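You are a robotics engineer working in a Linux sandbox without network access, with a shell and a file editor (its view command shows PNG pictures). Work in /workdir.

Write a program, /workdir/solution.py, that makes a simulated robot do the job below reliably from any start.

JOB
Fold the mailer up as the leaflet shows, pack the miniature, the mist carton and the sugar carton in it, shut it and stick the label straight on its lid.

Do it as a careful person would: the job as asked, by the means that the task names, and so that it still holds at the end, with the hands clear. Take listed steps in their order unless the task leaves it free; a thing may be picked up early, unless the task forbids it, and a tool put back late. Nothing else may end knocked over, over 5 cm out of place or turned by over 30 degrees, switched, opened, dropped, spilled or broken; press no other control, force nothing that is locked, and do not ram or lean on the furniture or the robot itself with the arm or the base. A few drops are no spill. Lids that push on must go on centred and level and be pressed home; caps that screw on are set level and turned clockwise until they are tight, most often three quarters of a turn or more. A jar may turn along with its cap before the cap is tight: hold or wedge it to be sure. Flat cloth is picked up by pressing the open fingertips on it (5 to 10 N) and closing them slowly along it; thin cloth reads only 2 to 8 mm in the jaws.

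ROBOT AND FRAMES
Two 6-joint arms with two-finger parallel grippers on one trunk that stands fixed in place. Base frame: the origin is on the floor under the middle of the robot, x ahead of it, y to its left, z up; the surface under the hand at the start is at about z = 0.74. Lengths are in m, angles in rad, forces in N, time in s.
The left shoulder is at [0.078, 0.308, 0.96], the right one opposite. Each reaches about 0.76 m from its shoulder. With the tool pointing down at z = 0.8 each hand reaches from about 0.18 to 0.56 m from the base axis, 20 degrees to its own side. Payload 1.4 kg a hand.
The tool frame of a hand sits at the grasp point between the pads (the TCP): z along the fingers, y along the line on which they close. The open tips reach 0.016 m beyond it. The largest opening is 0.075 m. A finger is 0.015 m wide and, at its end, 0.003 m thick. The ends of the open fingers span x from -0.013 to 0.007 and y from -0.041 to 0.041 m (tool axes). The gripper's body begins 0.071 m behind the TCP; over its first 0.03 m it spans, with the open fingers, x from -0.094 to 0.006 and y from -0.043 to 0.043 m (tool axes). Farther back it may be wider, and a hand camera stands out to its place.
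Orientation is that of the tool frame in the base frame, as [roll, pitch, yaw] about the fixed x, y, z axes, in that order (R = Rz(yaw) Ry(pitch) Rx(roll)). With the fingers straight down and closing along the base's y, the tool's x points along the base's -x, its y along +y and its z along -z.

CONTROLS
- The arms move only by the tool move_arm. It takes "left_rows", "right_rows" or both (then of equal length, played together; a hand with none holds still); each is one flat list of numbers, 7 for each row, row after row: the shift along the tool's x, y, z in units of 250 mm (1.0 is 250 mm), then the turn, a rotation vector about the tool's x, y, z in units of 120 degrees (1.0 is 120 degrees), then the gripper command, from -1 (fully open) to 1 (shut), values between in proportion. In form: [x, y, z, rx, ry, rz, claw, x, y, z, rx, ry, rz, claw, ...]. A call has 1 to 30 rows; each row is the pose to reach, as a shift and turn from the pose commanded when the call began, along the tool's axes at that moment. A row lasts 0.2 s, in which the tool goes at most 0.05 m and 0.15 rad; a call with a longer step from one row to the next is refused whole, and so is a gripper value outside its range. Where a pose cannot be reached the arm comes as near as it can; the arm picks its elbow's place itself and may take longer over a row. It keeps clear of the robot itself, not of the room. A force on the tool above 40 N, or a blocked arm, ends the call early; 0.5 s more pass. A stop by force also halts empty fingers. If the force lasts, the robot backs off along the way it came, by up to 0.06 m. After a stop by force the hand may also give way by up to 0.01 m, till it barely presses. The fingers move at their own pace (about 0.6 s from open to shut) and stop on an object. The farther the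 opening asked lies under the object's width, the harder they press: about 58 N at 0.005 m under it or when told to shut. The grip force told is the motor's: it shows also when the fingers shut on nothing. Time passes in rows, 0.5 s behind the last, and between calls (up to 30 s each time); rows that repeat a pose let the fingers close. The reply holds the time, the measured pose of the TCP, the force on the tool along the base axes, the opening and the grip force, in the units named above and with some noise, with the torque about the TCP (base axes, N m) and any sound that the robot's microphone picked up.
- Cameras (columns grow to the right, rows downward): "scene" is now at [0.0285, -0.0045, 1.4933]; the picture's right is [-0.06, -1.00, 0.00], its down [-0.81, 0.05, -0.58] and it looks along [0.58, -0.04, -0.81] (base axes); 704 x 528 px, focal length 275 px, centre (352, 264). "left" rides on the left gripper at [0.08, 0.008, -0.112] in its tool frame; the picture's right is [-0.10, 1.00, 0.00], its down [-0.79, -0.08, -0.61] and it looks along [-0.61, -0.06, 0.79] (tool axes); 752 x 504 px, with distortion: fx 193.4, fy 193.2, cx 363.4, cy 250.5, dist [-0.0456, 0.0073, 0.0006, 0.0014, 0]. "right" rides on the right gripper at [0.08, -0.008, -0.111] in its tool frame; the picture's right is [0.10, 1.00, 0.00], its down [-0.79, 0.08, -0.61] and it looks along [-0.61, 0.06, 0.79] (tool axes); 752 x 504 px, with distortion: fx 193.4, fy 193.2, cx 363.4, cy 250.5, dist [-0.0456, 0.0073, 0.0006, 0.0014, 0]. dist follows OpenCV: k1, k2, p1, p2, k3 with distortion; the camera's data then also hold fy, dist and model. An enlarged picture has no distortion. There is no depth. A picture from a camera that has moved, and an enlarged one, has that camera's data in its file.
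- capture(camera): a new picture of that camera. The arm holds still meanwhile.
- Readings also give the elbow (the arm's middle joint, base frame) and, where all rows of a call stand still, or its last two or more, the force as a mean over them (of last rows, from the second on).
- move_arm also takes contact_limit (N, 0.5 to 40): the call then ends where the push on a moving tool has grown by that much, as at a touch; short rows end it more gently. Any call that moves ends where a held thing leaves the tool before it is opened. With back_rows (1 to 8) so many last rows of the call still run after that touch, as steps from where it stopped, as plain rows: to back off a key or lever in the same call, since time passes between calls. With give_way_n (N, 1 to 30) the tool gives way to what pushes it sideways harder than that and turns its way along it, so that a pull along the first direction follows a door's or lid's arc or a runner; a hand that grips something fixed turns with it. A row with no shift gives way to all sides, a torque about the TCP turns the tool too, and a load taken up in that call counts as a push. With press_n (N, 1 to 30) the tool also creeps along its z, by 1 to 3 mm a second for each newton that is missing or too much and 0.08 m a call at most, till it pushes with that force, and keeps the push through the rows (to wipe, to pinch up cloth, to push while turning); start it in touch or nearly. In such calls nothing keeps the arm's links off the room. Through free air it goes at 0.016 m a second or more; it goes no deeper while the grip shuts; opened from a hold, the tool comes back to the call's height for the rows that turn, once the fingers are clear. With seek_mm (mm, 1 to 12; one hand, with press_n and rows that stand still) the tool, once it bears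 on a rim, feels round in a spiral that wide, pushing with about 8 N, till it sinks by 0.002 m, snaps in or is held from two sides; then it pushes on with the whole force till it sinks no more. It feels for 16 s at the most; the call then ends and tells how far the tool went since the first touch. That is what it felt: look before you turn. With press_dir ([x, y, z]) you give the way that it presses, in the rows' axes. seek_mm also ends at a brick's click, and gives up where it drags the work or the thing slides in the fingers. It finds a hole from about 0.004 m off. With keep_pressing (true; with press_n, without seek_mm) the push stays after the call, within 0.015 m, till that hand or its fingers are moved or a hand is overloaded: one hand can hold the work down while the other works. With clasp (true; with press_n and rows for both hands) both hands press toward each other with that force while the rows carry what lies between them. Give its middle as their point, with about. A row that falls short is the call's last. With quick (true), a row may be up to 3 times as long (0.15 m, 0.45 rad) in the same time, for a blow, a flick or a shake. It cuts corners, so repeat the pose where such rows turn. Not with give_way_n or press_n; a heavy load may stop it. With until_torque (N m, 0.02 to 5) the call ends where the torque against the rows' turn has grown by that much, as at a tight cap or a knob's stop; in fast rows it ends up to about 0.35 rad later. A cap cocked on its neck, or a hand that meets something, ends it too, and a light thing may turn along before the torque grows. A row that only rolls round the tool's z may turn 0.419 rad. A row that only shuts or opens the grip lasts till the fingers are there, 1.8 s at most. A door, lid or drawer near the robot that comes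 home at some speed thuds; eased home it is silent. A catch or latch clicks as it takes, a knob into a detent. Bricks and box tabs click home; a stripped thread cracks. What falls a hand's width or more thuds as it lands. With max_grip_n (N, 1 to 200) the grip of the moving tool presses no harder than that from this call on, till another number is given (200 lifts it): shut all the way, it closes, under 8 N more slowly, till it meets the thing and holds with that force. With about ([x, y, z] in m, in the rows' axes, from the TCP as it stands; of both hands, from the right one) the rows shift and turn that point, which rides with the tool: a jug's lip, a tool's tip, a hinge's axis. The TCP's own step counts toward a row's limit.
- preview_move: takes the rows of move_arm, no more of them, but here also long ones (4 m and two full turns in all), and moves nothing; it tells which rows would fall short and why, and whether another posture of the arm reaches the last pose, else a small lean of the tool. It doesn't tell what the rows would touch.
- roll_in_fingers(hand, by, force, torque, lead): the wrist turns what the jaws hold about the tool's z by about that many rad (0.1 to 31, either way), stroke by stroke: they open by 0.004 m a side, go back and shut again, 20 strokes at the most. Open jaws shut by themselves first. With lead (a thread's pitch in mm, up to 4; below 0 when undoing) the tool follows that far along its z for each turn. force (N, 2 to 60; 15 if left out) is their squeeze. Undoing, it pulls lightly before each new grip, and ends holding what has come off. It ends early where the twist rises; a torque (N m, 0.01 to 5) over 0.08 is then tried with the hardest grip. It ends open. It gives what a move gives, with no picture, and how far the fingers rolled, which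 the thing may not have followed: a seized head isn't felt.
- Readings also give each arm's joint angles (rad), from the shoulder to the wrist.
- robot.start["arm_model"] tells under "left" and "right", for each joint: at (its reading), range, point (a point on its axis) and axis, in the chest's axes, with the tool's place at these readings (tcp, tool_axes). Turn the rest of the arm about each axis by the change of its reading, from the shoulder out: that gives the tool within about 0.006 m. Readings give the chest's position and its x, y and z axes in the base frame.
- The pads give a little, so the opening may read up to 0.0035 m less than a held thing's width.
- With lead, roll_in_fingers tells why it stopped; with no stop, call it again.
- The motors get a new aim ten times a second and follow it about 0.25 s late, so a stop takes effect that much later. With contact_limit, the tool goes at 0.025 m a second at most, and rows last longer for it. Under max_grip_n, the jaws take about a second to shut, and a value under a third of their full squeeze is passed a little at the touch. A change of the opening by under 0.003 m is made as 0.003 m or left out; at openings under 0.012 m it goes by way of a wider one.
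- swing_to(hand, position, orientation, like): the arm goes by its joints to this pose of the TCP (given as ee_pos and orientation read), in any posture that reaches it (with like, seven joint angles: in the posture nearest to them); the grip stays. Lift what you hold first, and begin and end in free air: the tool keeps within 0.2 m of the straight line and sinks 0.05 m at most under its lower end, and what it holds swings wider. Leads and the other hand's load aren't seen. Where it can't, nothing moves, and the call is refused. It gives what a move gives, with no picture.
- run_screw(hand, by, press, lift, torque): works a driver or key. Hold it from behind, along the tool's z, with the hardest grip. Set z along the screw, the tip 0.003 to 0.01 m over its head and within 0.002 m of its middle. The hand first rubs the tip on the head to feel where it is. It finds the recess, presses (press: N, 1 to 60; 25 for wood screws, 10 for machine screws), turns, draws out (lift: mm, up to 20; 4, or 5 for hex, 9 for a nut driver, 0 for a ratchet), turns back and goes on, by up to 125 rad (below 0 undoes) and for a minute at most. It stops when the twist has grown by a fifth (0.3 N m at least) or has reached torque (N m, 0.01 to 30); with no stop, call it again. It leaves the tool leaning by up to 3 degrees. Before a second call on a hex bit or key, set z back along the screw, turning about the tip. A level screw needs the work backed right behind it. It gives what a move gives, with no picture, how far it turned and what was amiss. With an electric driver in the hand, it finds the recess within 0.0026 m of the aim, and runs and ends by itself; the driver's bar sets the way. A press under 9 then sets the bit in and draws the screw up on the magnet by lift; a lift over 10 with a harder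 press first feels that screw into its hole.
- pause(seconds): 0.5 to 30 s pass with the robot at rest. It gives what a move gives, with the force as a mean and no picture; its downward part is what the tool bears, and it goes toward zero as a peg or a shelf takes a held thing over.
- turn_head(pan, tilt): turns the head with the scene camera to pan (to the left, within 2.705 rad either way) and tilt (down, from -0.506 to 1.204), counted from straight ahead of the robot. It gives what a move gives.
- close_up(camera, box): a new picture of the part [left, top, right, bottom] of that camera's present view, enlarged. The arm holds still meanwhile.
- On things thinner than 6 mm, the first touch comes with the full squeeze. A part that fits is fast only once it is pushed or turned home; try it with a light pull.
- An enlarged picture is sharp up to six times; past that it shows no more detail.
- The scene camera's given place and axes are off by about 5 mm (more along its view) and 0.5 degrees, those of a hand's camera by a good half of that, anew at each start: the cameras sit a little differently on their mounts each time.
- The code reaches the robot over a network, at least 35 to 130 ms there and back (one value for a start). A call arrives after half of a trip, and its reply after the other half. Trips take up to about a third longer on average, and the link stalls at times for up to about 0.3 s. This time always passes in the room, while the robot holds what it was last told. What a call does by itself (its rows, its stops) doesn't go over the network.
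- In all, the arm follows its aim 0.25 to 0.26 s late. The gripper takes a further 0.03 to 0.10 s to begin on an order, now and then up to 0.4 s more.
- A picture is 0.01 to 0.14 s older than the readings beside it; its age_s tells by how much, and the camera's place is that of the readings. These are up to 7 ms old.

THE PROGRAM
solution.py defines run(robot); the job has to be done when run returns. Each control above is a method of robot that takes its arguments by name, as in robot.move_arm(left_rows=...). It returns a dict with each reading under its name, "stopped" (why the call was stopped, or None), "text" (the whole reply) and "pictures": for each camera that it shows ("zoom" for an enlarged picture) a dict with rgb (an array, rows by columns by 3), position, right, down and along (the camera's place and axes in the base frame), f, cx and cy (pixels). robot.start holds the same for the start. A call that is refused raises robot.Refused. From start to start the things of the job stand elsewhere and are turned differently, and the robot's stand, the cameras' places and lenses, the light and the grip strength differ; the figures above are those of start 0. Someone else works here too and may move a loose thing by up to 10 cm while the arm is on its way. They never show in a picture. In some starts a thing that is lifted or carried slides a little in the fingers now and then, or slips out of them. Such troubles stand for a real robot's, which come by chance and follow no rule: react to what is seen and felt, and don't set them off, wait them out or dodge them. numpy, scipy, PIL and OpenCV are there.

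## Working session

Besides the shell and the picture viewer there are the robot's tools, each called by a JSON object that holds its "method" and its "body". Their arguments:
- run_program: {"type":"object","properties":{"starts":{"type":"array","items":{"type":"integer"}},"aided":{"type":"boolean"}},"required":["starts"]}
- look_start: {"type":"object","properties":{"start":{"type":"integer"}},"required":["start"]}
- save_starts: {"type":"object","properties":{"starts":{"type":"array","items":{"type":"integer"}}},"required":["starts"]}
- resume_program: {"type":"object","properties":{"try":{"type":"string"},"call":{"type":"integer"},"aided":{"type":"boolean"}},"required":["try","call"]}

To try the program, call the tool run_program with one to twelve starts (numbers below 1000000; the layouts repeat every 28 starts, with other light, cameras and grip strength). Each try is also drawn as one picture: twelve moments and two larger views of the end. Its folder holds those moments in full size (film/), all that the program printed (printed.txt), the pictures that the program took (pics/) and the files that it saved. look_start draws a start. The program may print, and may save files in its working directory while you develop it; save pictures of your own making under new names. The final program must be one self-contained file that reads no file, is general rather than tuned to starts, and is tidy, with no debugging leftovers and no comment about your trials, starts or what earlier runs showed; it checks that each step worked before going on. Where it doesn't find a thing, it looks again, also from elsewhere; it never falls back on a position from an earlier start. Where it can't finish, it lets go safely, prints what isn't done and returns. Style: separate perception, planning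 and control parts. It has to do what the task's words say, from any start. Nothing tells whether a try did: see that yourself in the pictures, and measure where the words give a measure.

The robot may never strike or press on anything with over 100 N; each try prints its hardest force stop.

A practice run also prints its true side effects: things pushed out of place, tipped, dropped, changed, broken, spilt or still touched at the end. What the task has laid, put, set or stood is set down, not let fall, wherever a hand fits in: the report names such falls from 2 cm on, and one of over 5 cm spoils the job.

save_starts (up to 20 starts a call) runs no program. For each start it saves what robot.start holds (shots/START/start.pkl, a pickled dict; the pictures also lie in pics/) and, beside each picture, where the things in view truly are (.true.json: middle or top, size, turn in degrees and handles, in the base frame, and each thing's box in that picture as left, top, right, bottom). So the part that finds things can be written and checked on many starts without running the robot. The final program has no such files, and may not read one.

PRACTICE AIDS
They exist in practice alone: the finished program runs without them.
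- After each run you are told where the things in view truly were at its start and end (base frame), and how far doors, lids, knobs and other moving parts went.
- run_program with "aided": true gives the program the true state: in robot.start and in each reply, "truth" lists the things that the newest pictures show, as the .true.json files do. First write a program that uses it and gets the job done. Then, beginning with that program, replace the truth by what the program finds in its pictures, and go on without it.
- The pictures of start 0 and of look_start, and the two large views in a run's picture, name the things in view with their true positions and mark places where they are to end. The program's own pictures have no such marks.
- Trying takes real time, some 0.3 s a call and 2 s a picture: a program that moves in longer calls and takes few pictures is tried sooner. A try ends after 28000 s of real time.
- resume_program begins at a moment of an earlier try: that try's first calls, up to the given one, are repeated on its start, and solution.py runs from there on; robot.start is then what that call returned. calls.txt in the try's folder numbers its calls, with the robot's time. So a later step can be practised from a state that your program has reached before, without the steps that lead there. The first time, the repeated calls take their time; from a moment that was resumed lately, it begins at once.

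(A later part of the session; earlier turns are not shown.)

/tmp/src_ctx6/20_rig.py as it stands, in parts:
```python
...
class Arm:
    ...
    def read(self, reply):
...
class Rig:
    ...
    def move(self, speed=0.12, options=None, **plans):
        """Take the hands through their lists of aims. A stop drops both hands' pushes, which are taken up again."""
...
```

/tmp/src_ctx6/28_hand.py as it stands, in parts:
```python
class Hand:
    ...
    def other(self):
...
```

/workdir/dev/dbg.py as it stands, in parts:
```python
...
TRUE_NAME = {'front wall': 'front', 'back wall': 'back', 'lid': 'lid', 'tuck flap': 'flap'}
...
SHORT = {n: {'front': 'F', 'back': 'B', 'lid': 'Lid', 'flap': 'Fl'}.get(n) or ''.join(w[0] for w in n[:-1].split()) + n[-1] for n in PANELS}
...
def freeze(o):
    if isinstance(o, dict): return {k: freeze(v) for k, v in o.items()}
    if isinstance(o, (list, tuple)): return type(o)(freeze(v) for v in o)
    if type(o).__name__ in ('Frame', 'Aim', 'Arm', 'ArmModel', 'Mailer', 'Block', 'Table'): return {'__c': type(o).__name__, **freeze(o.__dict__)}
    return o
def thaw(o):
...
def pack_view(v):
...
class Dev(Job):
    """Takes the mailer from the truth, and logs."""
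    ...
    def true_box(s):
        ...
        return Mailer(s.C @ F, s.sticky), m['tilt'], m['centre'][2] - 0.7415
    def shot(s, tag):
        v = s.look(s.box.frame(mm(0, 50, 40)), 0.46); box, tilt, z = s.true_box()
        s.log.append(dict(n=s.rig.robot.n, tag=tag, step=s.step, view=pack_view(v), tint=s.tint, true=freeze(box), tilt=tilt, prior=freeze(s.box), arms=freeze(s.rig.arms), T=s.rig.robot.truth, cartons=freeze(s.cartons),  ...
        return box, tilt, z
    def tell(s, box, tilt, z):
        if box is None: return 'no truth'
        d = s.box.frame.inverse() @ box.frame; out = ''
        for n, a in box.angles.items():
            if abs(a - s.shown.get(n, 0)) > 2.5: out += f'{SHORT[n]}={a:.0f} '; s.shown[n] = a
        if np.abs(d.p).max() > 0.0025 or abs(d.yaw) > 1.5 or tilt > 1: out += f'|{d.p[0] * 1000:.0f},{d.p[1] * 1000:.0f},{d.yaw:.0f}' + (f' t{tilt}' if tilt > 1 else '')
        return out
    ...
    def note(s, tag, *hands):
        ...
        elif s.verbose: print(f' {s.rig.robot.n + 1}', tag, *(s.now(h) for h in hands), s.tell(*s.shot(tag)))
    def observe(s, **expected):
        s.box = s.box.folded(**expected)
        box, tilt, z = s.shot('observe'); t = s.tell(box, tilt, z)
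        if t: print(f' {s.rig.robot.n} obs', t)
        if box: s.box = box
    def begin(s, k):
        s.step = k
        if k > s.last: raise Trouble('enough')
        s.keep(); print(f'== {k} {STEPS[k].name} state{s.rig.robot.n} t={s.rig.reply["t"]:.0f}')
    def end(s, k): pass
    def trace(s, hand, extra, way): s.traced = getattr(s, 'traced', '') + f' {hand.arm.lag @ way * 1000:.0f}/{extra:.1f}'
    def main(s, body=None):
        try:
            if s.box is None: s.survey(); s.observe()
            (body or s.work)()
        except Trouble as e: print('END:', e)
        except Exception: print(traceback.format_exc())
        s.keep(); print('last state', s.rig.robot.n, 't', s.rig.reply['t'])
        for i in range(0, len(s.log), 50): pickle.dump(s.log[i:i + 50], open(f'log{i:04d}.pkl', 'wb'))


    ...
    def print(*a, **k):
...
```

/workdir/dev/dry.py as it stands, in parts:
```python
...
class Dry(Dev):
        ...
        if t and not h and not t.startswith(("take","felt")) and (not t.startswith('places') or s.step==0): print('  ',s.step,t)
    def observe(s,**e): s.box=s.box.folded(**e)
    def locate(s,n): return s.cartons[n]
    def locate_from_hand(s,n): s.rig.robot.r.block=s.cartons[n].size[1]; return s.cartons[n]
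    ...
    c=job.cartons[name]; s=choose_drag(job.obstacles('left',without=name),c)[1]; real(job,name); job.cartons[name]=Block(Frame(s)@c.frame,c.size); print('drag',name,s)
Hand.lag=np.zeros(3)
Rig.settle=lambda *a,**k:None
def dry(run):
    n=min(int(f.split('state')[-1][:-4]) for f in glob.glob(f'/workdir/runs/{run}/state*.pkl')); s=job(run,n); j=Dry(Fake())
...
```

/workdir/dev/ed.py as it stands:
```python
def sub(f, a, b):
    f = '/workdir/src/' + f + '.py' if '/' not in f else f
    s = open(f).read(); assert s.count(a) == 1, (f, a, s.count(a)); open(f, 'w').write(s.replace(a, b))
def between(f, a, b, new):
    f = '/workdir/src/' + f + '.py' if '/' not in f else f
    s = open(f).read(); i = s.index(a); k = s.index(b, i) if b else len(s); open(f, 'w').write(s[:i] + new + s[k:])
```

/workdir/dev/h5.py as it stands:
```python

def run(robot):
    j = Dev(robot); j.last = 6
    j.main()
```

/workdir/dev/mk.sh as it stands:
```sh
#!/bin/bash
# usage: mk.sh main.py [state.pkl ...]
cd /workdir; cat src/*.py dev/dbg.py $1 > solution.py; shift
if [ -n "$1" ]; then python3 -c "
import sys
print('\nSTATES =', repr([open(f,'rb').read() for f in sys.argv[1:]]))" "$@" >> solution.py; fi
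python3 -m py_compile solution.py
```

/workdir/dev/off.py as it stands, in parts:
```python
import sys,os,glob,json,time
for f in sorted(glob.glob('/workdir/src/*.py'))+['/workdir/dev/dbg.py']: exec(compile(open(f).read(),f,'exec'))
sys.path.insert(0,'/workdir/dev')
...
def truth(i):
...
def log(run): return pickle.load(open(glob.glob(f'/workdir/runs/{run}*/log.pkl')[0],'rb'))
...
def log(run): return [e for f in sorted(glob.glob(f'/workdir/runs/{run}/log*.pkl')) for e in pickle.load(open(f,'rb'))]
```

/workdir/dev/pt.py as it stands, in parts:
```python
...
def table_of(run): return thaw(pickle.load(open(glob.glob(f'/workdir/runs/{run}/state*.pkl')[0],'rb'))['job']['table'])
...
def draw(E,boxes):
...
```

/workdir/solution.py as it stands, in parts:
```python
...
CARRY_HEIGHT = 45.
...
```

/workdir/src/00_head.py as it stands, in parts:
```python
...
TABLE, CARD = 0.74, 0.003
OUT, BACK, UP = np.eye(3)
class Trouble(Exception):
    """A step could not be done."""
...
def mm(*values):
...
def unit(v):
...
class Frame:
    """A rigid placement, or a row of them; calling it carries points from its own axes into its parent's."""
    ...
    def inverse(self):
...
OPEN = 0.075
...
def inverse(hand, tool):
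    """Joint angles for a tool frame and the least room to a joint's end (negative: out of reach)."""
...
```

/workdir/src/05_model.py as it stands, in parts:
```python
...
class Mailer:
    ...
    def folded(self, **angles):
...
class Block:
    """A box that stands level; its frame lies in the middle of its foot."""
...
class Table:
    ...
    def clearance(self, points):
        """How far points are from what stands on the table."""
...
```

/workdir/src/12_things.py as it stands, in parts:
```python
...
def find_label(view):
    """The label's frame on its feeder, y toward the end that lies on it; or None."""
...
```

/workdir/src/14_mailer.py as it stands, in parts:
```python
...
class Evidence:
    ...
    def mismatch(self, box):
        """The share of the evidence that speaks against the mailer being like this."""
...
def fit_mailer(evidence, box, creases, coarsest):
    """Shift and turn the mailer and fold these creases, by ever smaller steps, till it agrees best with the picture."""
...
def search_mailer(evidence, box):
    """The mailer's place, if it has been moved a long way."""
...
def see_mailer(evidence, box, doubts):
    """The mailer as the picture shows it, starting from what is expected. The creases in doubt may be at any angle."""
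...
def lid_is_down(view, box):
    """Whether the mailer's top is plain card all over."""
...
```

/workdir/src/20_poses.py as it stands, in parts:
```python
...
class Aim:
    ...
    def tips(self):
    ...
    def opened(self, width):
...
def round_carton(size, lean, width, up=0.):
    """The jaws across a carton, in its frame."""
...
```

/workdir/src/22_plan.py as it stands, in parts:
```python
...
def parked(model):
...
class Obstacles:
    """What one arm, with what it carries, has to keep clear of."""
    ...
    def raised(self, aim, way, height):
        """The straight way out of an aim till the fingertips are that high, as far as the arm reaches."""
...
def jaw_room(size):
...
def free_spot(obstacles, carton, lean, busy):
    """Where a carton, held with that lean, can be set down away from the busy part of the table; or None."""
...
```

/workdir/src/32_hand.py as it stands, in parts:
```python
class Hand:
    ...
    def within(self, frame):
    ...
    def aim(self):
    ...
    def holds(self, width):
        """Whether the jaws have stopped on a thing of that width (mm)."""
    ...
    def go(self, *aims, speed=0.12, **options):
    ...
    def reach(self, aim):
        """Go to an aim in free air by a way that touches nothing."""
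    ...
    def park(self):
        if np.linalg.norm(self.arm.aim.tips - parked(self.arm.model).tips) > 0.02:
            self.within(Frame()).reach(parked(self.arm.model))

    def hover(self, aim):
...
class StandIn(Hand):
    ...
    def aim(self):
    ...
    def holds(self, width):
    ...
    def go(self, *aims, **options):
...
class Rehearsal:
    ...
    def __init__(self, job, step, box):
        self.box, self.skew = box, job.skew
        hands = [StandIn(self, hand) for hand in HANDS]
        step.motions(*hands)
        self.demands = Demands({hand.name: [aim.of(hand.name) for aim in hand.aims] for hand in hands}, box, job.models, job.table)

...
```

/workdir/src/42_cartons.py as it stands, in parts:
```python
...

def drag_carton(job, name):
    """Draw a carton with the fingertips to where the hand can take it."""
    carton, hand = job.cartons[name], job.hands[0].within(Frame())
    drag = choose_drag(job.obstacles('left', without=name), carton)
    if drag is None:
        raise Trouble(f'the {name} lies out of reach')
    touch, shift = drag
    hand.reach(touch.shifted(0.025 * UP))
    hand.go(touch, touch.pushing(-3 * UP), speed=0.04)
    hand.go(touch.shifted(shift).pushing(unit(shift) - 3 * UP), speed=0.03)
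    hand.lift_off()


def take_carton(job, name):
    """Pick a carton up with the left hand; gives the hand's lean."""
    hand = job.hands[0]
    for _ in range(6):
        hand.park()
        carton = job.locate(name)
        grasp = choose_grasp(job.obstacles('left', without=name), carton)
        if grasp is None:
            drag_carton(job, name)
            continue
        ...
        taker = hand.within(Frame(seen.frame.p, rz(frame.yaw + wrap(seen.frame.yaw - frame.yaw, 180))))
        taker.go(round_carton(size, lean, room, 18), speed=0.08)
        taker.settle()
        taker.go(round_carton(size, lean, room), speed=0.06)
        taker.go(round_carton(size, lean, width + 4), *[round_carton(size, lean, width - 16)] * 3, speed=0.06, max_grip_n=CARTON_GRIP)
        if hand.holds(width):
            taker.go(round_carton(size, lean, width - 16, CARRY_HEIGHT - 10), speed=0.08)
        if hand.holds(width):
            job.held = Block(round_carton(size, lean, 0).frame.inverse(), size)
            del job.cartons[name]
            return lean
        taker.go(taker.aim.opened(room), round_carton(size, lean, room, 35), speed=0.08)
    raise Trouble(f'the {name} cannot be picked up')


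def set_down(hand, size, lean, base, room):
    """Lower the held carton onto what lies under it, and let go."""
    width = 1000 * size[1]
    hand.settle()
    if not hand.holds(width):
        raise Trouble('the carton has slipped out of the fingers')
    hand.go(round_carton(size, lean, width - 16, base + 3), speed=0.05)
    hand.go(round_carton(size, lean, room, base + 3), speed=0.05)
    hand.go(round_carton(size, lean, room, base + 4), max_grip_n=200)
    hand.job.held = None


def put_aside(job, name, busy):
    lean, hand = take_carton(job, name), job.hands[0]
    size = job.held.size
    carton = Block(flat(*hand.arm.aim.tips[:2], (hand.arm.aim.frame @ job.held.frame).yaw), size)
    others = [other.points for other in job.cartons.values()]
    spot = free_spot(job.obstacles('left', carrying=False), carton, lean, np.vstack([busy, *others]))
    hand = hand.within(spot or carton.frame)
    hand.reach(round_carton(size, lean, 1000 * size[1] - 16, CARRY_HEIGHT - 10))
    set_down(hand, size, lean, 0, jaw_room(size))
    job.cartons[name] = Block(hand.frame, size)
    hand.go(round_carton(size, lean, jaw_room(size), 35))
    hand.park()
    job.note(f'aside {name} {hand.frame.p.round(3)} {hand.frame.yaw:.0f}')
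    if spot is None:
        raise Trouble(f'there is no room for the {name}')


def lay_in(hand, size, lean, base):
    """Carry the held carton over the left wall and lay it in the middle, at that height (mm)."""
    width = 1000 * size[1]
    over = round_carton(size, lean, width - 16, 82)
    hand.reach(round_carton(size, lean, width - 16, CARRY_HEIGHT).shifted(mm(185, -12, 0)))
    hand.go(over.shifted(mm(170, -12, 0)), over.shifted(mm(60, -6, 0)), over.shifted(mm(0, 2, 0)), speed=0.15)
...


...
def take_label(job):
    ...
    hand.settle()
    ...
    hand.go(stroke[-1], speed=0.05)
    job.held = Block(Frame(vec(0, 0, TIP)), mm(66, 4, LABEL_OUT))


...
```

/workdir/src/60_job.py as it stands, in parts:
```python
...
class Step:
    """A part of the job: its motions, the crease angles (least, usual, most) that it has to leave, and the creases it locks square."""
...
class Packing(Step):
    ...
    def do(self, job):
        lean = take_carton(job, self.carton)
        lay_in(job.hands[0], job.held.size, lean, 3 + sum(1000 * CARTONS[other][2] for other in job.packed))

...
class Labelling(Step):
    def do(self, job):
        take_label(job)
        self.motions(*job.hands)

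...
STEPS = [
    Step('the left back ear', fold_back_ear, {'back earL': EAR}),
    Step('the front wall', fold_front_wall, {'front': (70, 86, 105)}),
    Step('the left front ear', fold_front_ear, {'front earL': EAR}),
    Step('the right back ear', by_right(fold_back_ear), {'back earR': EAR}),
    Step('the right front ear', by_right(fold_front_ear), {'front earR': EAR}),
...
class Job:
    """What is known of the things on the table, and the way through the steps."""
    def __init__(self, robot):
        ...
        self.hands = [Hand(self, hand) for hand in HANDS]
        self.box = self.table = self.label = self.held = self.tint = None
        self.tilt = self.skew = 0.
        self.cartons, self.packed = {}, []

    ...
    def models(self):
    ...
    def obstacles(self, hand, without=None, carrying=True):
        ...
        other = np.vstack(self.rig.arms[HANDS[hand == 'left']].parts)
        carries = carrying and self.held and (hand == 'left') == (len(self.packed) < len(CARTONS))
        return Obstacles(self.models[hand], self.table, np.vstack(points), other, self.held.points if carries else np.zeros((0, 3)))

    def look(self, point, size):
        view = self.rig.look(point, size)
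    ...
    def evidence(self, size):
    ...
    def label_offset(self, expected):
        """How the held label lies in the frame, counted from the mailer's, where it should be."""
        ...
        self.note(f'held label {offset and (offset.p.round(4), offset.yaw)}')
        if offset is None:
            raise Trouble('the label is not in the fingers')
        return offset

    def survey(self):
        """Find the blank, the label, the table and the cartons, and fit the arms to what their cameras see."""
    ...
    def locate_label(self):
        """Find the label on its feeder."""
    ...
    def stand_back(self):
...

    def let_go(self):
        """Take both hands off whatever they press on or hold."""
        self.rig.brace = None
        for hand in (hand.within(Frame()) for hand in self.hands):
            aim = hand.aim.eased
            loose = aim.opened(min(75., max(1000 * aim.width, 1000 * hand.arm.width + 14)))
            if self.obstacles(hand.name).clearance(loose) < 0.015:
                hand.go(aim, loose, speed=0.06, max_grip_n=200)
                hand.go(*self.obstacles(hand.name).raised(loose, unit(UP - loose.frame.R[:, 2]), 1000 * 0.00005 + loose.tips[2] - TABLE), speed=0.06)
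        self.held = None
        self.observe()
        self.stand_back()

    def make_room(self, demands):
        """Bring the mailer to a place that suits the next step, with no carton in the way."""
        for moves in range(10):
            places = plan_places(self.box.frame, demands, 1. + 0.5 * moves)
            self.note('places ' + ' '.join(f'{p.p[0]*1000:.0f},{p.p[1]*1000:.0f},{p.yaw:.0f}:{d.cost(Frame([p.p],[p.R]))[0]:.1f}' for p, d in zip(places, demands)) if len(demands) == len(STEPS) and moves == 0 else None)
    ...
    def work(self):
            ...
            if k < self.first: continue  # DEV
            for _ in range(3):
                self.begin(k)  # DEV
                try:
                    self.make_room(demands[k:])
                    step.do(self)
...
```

```bash
cd /workdir && cat > /tmp/e.py <<'E'
exec(open('/workdir/dev/ed.py').read())
between('42_cartons','def put_aside(job, name, busy):','def lay_in(','''def put_down(job, frame):
    hand, cargo = job.hands[0].within(frame), job.held['left']
    hand.reach(round_carton(cargo.size, cargo.lean, 1000 * cargo.size[1] - 16, CARRY_HEIGHT - 10))
    set_down(hand, cargo.size, cargo.lean, 0, jaw_room(cargo.size))
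    job.cartons[cargo.name] = Block(frame, cargo.size)
    hand.go(round_carton(cargo.size, cargo.lean, jaw_room(cargo.size), 35))
    hand.park()
    job.note(f'aside {cargo.name} {frame.p.round(3)} {frame.yaw:.0f}')


def put_aside(job, name, busy):
    cargo = take_carton(job, name)
    busy = np.vstack([busy, *(other.points for other in job.cartons.values())])
    spot = free_spot(job.obstacles('left', carrying=False), cargo.source, cargo.lean, busy)
    if spot is None:
        raise Trouble(f'there is no room for the {name}')
    put_down(job, spot)


''')
sub('42_cartons','''def drag_carton(job, name):''','''class Cargo(Block):
    """A carton in the jaws, in the tool's frame: which it is, how it lay and with what lean it was taken."""

    def __init__(self, name, source, lean):
        super().__init__(round_carton(source.size, lean, 0).frame.inverse(), source.size)
        self.name, self.source, self.lean = name, source, lean


def drag_carton(job, name):''')
sub('42_cartons','''"""Pick a carton up with the left hand; gives the hand's lean."""''','''"""Pick a carton up with the left hand."""''')
sub('42_cartons','''            job.held = Block(round_carton(size, lean, 0).frame.inverse(), size)
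            del job.cartons[name]
            return lean
''','''            job.held['left'] = Cargo(name, Block(taker.frame, size), lean)
            del job.cartons[name]
            return job.held['left']
''')
sub('42_cartons','''max_grip_n=200)
    hand.job.held = None
''','''max_grip_n=200)
    hand.job.held.clear()
''')
sub('42_cartons',"    hand.job.held = None\n","    hand.job.held.clear()\n")
sub('42_cartons',"    job.held = Block(Frame(vec","    job.held['right'] = Block(Frame(vec")
sub('60_job','''        lean = take_carton(job, self.carton)
        lay_in(job.hands[0], job.held.size, lean,''','''        cargo = take_carton(job, self.carton)
        lay_in(job.hands[0], cargo.size, cargo.lean,''')
sub('60_job','''        take_label(job)
        self.motions''','''        if not job.held:
            take_label(job)
        self.motions''')
sub('60_job',"self.label = self.held = self.tint = None","self.label = self.tint = None")
sub('60_job',"self.cartons, self.packed = {}, []","self.cartons, self.held, self.packed = {}, {}, []")
between('60_job',"        carries = carrying and","    def look(",'''        cargo = self.held[hand].points if carrying and hand in self.held else np.zeros((0, 3))
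        return Obstacles(self.models[hand], self.table, np.vstack(points), other, cargo)

''')
sub('60_job','''        if offset is None:
            raise Trouble('the label is not in the fingers')
        return offset
''','''        if offset is None and find_label(self.look(self.label.p, 0.22)):
            self.held.clear()
            raise Trouble('the label has stayed on its feeder')
        return offset or Frame()
''')
between('60_job',"    def let_go(self):","    def make_room(",'''    def let_go(self):
        """Take both hands off the mailer, and put back a carton that is in the jaws."""
        self.rig.brace, cargo = None, self.held.get('left')
        if cargo and self.hands[0].holds(1000 * cargo.size[1]):
            put_down(self, cargo.source.frame)
        self.held.pop('left', None)
        self.rig.move(0.06, **{name: [arm.aim.eased] for name, arm in self.rig.arms.items()})
        for hand in (hand.within(Frame()) for hand in self.hands if hand.name not in self.held):
            obstacles = self.obstacles(hand.name)
            loose = hand.aim.opened(1000 * min(OPEN, max(hand.aim.width, hand.arm.width + 0.014)))
            if obstacles.clearance(loose) < 0.015:
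                hand.go(loose, speed=0.06, max_grip_n=200)
                hand.go(*obstacles.raised(loose, unit(UP - loose.frame.R[:, 2]), loose.tips[2] - TABLE + 0.05), speed=0.06)
        self.observe()
        self.stand_back()

''')
sub('32_hand','''        if np.linalg.norm(self.arm.aim.tips - parked(self.arm.model).tips) > 0.02:
            self.within(Frame()).reach(parked(self.arm.model))
''','''        rest = parked(self.arm.model)
        if np.linalg.norm(self.arm.aim.tips - rest.tips) > 0.02:
            self.within(Frame()).reach(rest.opened(0) if self.name in self.job.held else rest)
''')
sub('32_hand',"self.box, self.skew = box, job.skew","self.box, self.skew, self.held = box, job.skew, {}")
sub('60_job',"self.make_room(demands[k:])","self.make_room(demands[k:], 0.3 if attempt else 1.)")
sub('60_job',"            for _ in range(3):\n                self.begin","            for attempt in range(3):\n                self.begin")
sub('60_job',"def make_room(self, demands):","def make_room(self, demands, reluctance):")
sub('60_job',"1. + 0.5 * moves","reluctance + 0.5 * moves")
open('/workdir/src/60_job.py','a').write('''

def run(robot):
    job = Job(robot)
    try:
        job.survey()
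        job.work()
    except Trouble as trouble:
        print(f'The job is not finished: {trouble}.')
''')
D='/workdir/dev/dbg.py'
between(D,"    def shot(s, tag):","    def tell(",'''    def shot(s, tag, v=None, prior=None):
        v = v or s.look(s.box.frame(mm(0, 50, 40)), 0.46); box, tilt, z = s.true_box()
        s.log.append(dict(n=s.rig.robot.n, tag=tag, step=s.step, view=pack_view(v), tint=s.tint, true=freeze(box), tilt=tilt, prior=freeze(prior or s.box), seen=freeze(s.box), arms=freeze(s.rig.arms), T=s.rig.robot.truth, cartons=freeze(s.cartons), C=freeze(s.C)))
        return box, tilt, z
''')
between(D,"    def observe(s, **expected):","    def begin(",'''    def evidence(s, size):
        if size > 0.5: print(f' {s.rig.robot.n} SEARCH')
        s.ev = Job.evidence(s, size); return s.ev
    def observe(s, doubts=(), **expected):
        prior = s.box.folded(**expected); view = Job.observe(s, doubts, **expected); mis = s.ev.mismatch(s.box); del s.ev
        box, tilt, z = s.shot('observe', view, prior); t = s.tell(box, tilt, z) if box else ''; d = prior.frame.inverse() @ s.box.frame
        fresh = [TRUE_NAME[k] for k, v in s.rig.robot.truth.items() if 'now' in v]
        seen = ' '.join(f'{SHORT[n]}~{a:.0f}' for n, a in s.box.angles.items() if n in doubts or (n in fresh and abs(a - box.angles[n]) > 10) or (not box and abs(a - prior.angles[n]) > 8))
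        moved = f'moved {d.p[0] * 1000:.0f},{d.p[1] * 1000:.0f},{d.yaw:.0f}' if np.abs(d.p).max() > 0.005 or abs(d.yaw) > 3 else ''
        if t or seen or moved or mis > 0.06: print(f' {s.rig.robot.n} obs', *filter(None, (t, seen, moved, f'MIS {mis:.2f}' * int(mis > 0.06))))
        return view
''')
sub(D,"'Mailer', 'Block', 'Table')","'Mailer', 'Block', 'Table', 'Cargo')")
sub(D,"s.survey(); s.observe()","s.survey()")
sub(D,"    def end(s, k): pass\n","")
D='/workdir/dev/dry.py'
sub(D,"    def observe(s,**e): s.box=s.box.folded(**e)\n","    def observe(s,d=(),**e): s.box=s.box.folded(**e)\n    def locate_label(s): pass\n    def label_offset(s,e): return Frame()\n")
sub(D,"Hand.lag=np.zeros(3)","Hand.lag=np.zeros(3)\nlies_in=lid_is_down=lambda *a:True\nlabel_offset=lambda *a:Frame()")
D='/workdir/dev/pt.py'
between(D,"        parkd=","cr={",'''        parkd=all(np.linalg.norm(a.aim.tips-true.frame.p)>.4 for a in thaw(e['arms']).values()) and e['step']>=0
        doubts=list(STEPS[e['step']].folds) if parkd else []
        if parkd and e['step'] in (5,6,13) and all(prior.angles[c]>80 for c in doubts[:1] or ['lid']): prior=prior.folded(**STEPS[e['step']].usual)
        b=see_mailer(E,prior,doubts)
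        if E.mismatch(b)>0.1: b=see_mailer(E,search_mailer(E,prior),doubts)
        if e['step']==13 and parkd: print('down',lid_is_down(E.view,b))
        ''')
E
python3 /tmp/e.py && python3 dev/dry.py 074_start12 && for r in 074_start9 074_start11; do python3 dev/pt.py $r shift; done; python3 dev/pt.py 074_start{0,3,7,12}
```

```text
START 074_start12 40 22
   0 places 428,-60,-90:0.0 428,-60,-90:0.0 428,-60,-90:0.0 428,-60,-90:0.2 428,-60,-90:0.0 428,-60,-90:0.5 415,60,-90:0.0 403,-20,-90:0.0 403,-20,-90:0.0 403,-20,-90:0.0 403,-20,-90:0.0 403,-20,-90:0.2 403,-20,-90:0.0 403,-20,-90:0.0 403,-20,-90:0.5
   0 aside mist carton [0.575 0.34  0.74 ] -60
   0 slid 15/15 to [ 0.428 -0.06 ] -90
   5 aside sugar carton [0.455 0.37  0.74 ] 90
   6 drawn 10/10 to [0.415 0.06 ] -90
   7 drawn 8/8 to [ 0.403 -0.02 ] -90
   14 label (array([0., 0., 0.]), np.float64(0.0))
sim 914 calls 744 cpu 8
299 1 [0.26 1.65 0.28 0.02] tilt 0 {'beL': 4, 'feR': 13}
495 5 [0.58 1.82 0.56 0.02] tilt 0 {'beR': 9}
592 6 [-0.41  2.6  -0.15  0.02] tilt 1 {'Lid': 3}
792 10 [2.33 2.37 0.26 0.01] tilt 0 {'Lid': -3}
down False
1000 13 [10.18 55.03  0.28  0.34] tilt 0 {}
074_start9 53 mean [0.58 1.31 0.01 0.02] sd [0.87 0.52 0.36 0.  ] s each 0.4
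626 5 [-1.01  0.84  0.35  0.02] tilt 0 {'beR': 7}
down False
down True
074_start11 67 mean [-0.09  0.25 -0.1   0.02] sd [0.74 0.47 0.38 0.01] s each 0.35
872 10 [2.5  0.   0.17 0.01] tilt 0 {}
877 10 [ 2.5   0.   -0.17  0.01] tilt 0 {'Lid': 3}
890 10 [ 3.03 -0.89  0.33  0.01] tilt 0 {'Lid': -3}
956 12 [0.   4.   0.67 0.07] tilt 0 {'wL': 3, 'Lid': 7}
975 13 [-0.5   0.    0.83  0.02] tilt 0 {'wL': 7, 'Fl': -4, 'Lid': 4}
down False
down False
1076 13 [2.84 0.19 0.33 0.18] tilt 0 {}
074_start0 59 mean [1.   0.1  0.33 0.02] sd [1.44 0.59 0.49 0.  ] s each 0.24
534 5 [-0.87  1.11  0.    0.02] tilt 1 {'beR': 7}
631 6 [-1.    2.5  -0.33  0.02] tilt 0 {}
672 6 [0.96 2.5  0.17 0.01] tilt 0 {'Lid': 3}
808 10 [-0.11  2.64 -0.12  0.02] tilt 0 {'wL': -3, 'Lid': 3}
915 12 [-1.    4.   -0.    0.04] tilt 0 {'wL': 4, 'Fl': -5, 'Lid': 6}
down True
074_start3 55 mean [ 0.    1.5  -0.29  0.02] sd [0.74 0.74 0.42 0.  ] s each 0.23
581 5 [-0.83  0.96  0.17  0.01] tilt 0 {'beR': 7}
down False
down False
1088 13 [12.76 53.95 -0.17  0.33] tilt 0 {}
074_start7 59 mean [-0.5   0.    0.17  0.02] sd [0.74 0.71 0.25 0.  ] s each 0.25
567 5 [-0.75  2.11  0.33  0.01] tilt 1 {'beR': 7}
576 5 [ 0.    2.5  -0.    0.02] tilt 0 {'Lid': 3}
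588 5 [-0.81  1.62  0.83  0.02] tilt 0 {'F': 13}
635 6 [-0.63  2.48  0.67  0.02] tilt 0 {}
937 12 [ 0.   -5.    0.83  0.08] tilt 0 {'Fl': 3, 'Lid': -4}
down True
074_start12 55 mean [-0.    1.05  0.33  0.02] sd [0.74 0.66 0.49 0.01] s each 0.23
```

```bash
cd /workdir && cat > /tmp/e.py <<'E'
exec(open('/workdir/dev/ed.py').read())
between('14_mailer','''    box = fit_mailer(evidence, box, box.loose, 32)''','def lid_is_down','''    def scanned(guess):
        for _ in range(min(len(doubts), 2)):
            for crease in doubts:
                angles = range(-45, 70, 3) if crease == 'lid' else range(-6, 130, 3)
                guess = max((guess.folded(**{crease: angle}) for angle in [guess.angles[crease], *angles]), key=evidence.score)
            guess = fit_mailer(evidence, guess, sorted({*guess.loose, *doubts}), 8)
        return guess

    fit = fit_mailer(evidence, box, box.loose, 32)
    return max(scanned(fit), scanned(box), key=evidence.score) if doubts else fit


''')
E
python3 /tmp/e.py; cat > /tmp/a.py <<'E'
__name__='x'
exec(open('/workdir/dev/pt.py').read())
ims=[]
for run in ['074_start0','074_start7','074_start9']:
    e=[e for e in log(run) if e['step']==13 and e['tag']=='observe'][-1]
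    E=evidence(e,table_of(run)); true=thaw(e['true'])
    for prior in (true,thaw(e['prior'])):
        prior=prior.folded(lid=0,flap=65,wingL=100,wingR=100)
        b=see_mailer(E,prior,['lid','flap'])
        if E.mismatch(b)>0.1: print('search'); b=see_mailer(E,search_mailer(E,prior),['lid','flap'])
        d=true.frame.inverse()@b.frame; print(run,(d.p*1000).round(1),round(d.yaw),{k:round(b.angles[k]) for k in b.loose},round(E.mismatch(b),3))
    ims.append(draw(E,[b])[110:440,150:540])
cv2.imwrite('/workdir/pics/m.png',np.hstack(ims))
E
python3 /tmp/a.py
```

```text
074_start0 [ 2. -0.  0.] 1 {'lid': 18, 'flap': 65, 'wingL': 100, 'wingR': 102} 0.025
074_start0 [ 3.1 20.1  0. ] 0 {'lid': 73, 'flap': 32, 'wingL': 100, 'wingR': 100} 0.063
074_start7 [ 0.5 -0.5  0. ] 0 {'lid': 1, 'flap': 45, 'wingL': 102, 'wingR': 84} 0.026
074_start7 [ 0.4 -0.2  0. ] 0 {'lid': 4, 'flap': 43, 'wingL': 102, 'wingR': 83} 0.023
074_start9 [1.5 1.  0. ] 0 {'lid': 3, 'flap': 45, 'wingL': 99, 'wingR': 84} 0.028
074_start9 [1.1 1.5 0. ] 0 {'lid': 6, 'flap': 44, 'wingL': 100, 'wingR': 84} 0.024
```

```bash
cd /workdir
cat > dev/all.py <<'E'

def run(robot):
    Dev(robot).main()
E
dev/mk.sh dev/all.py && echo ok
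```

```text
ok
```

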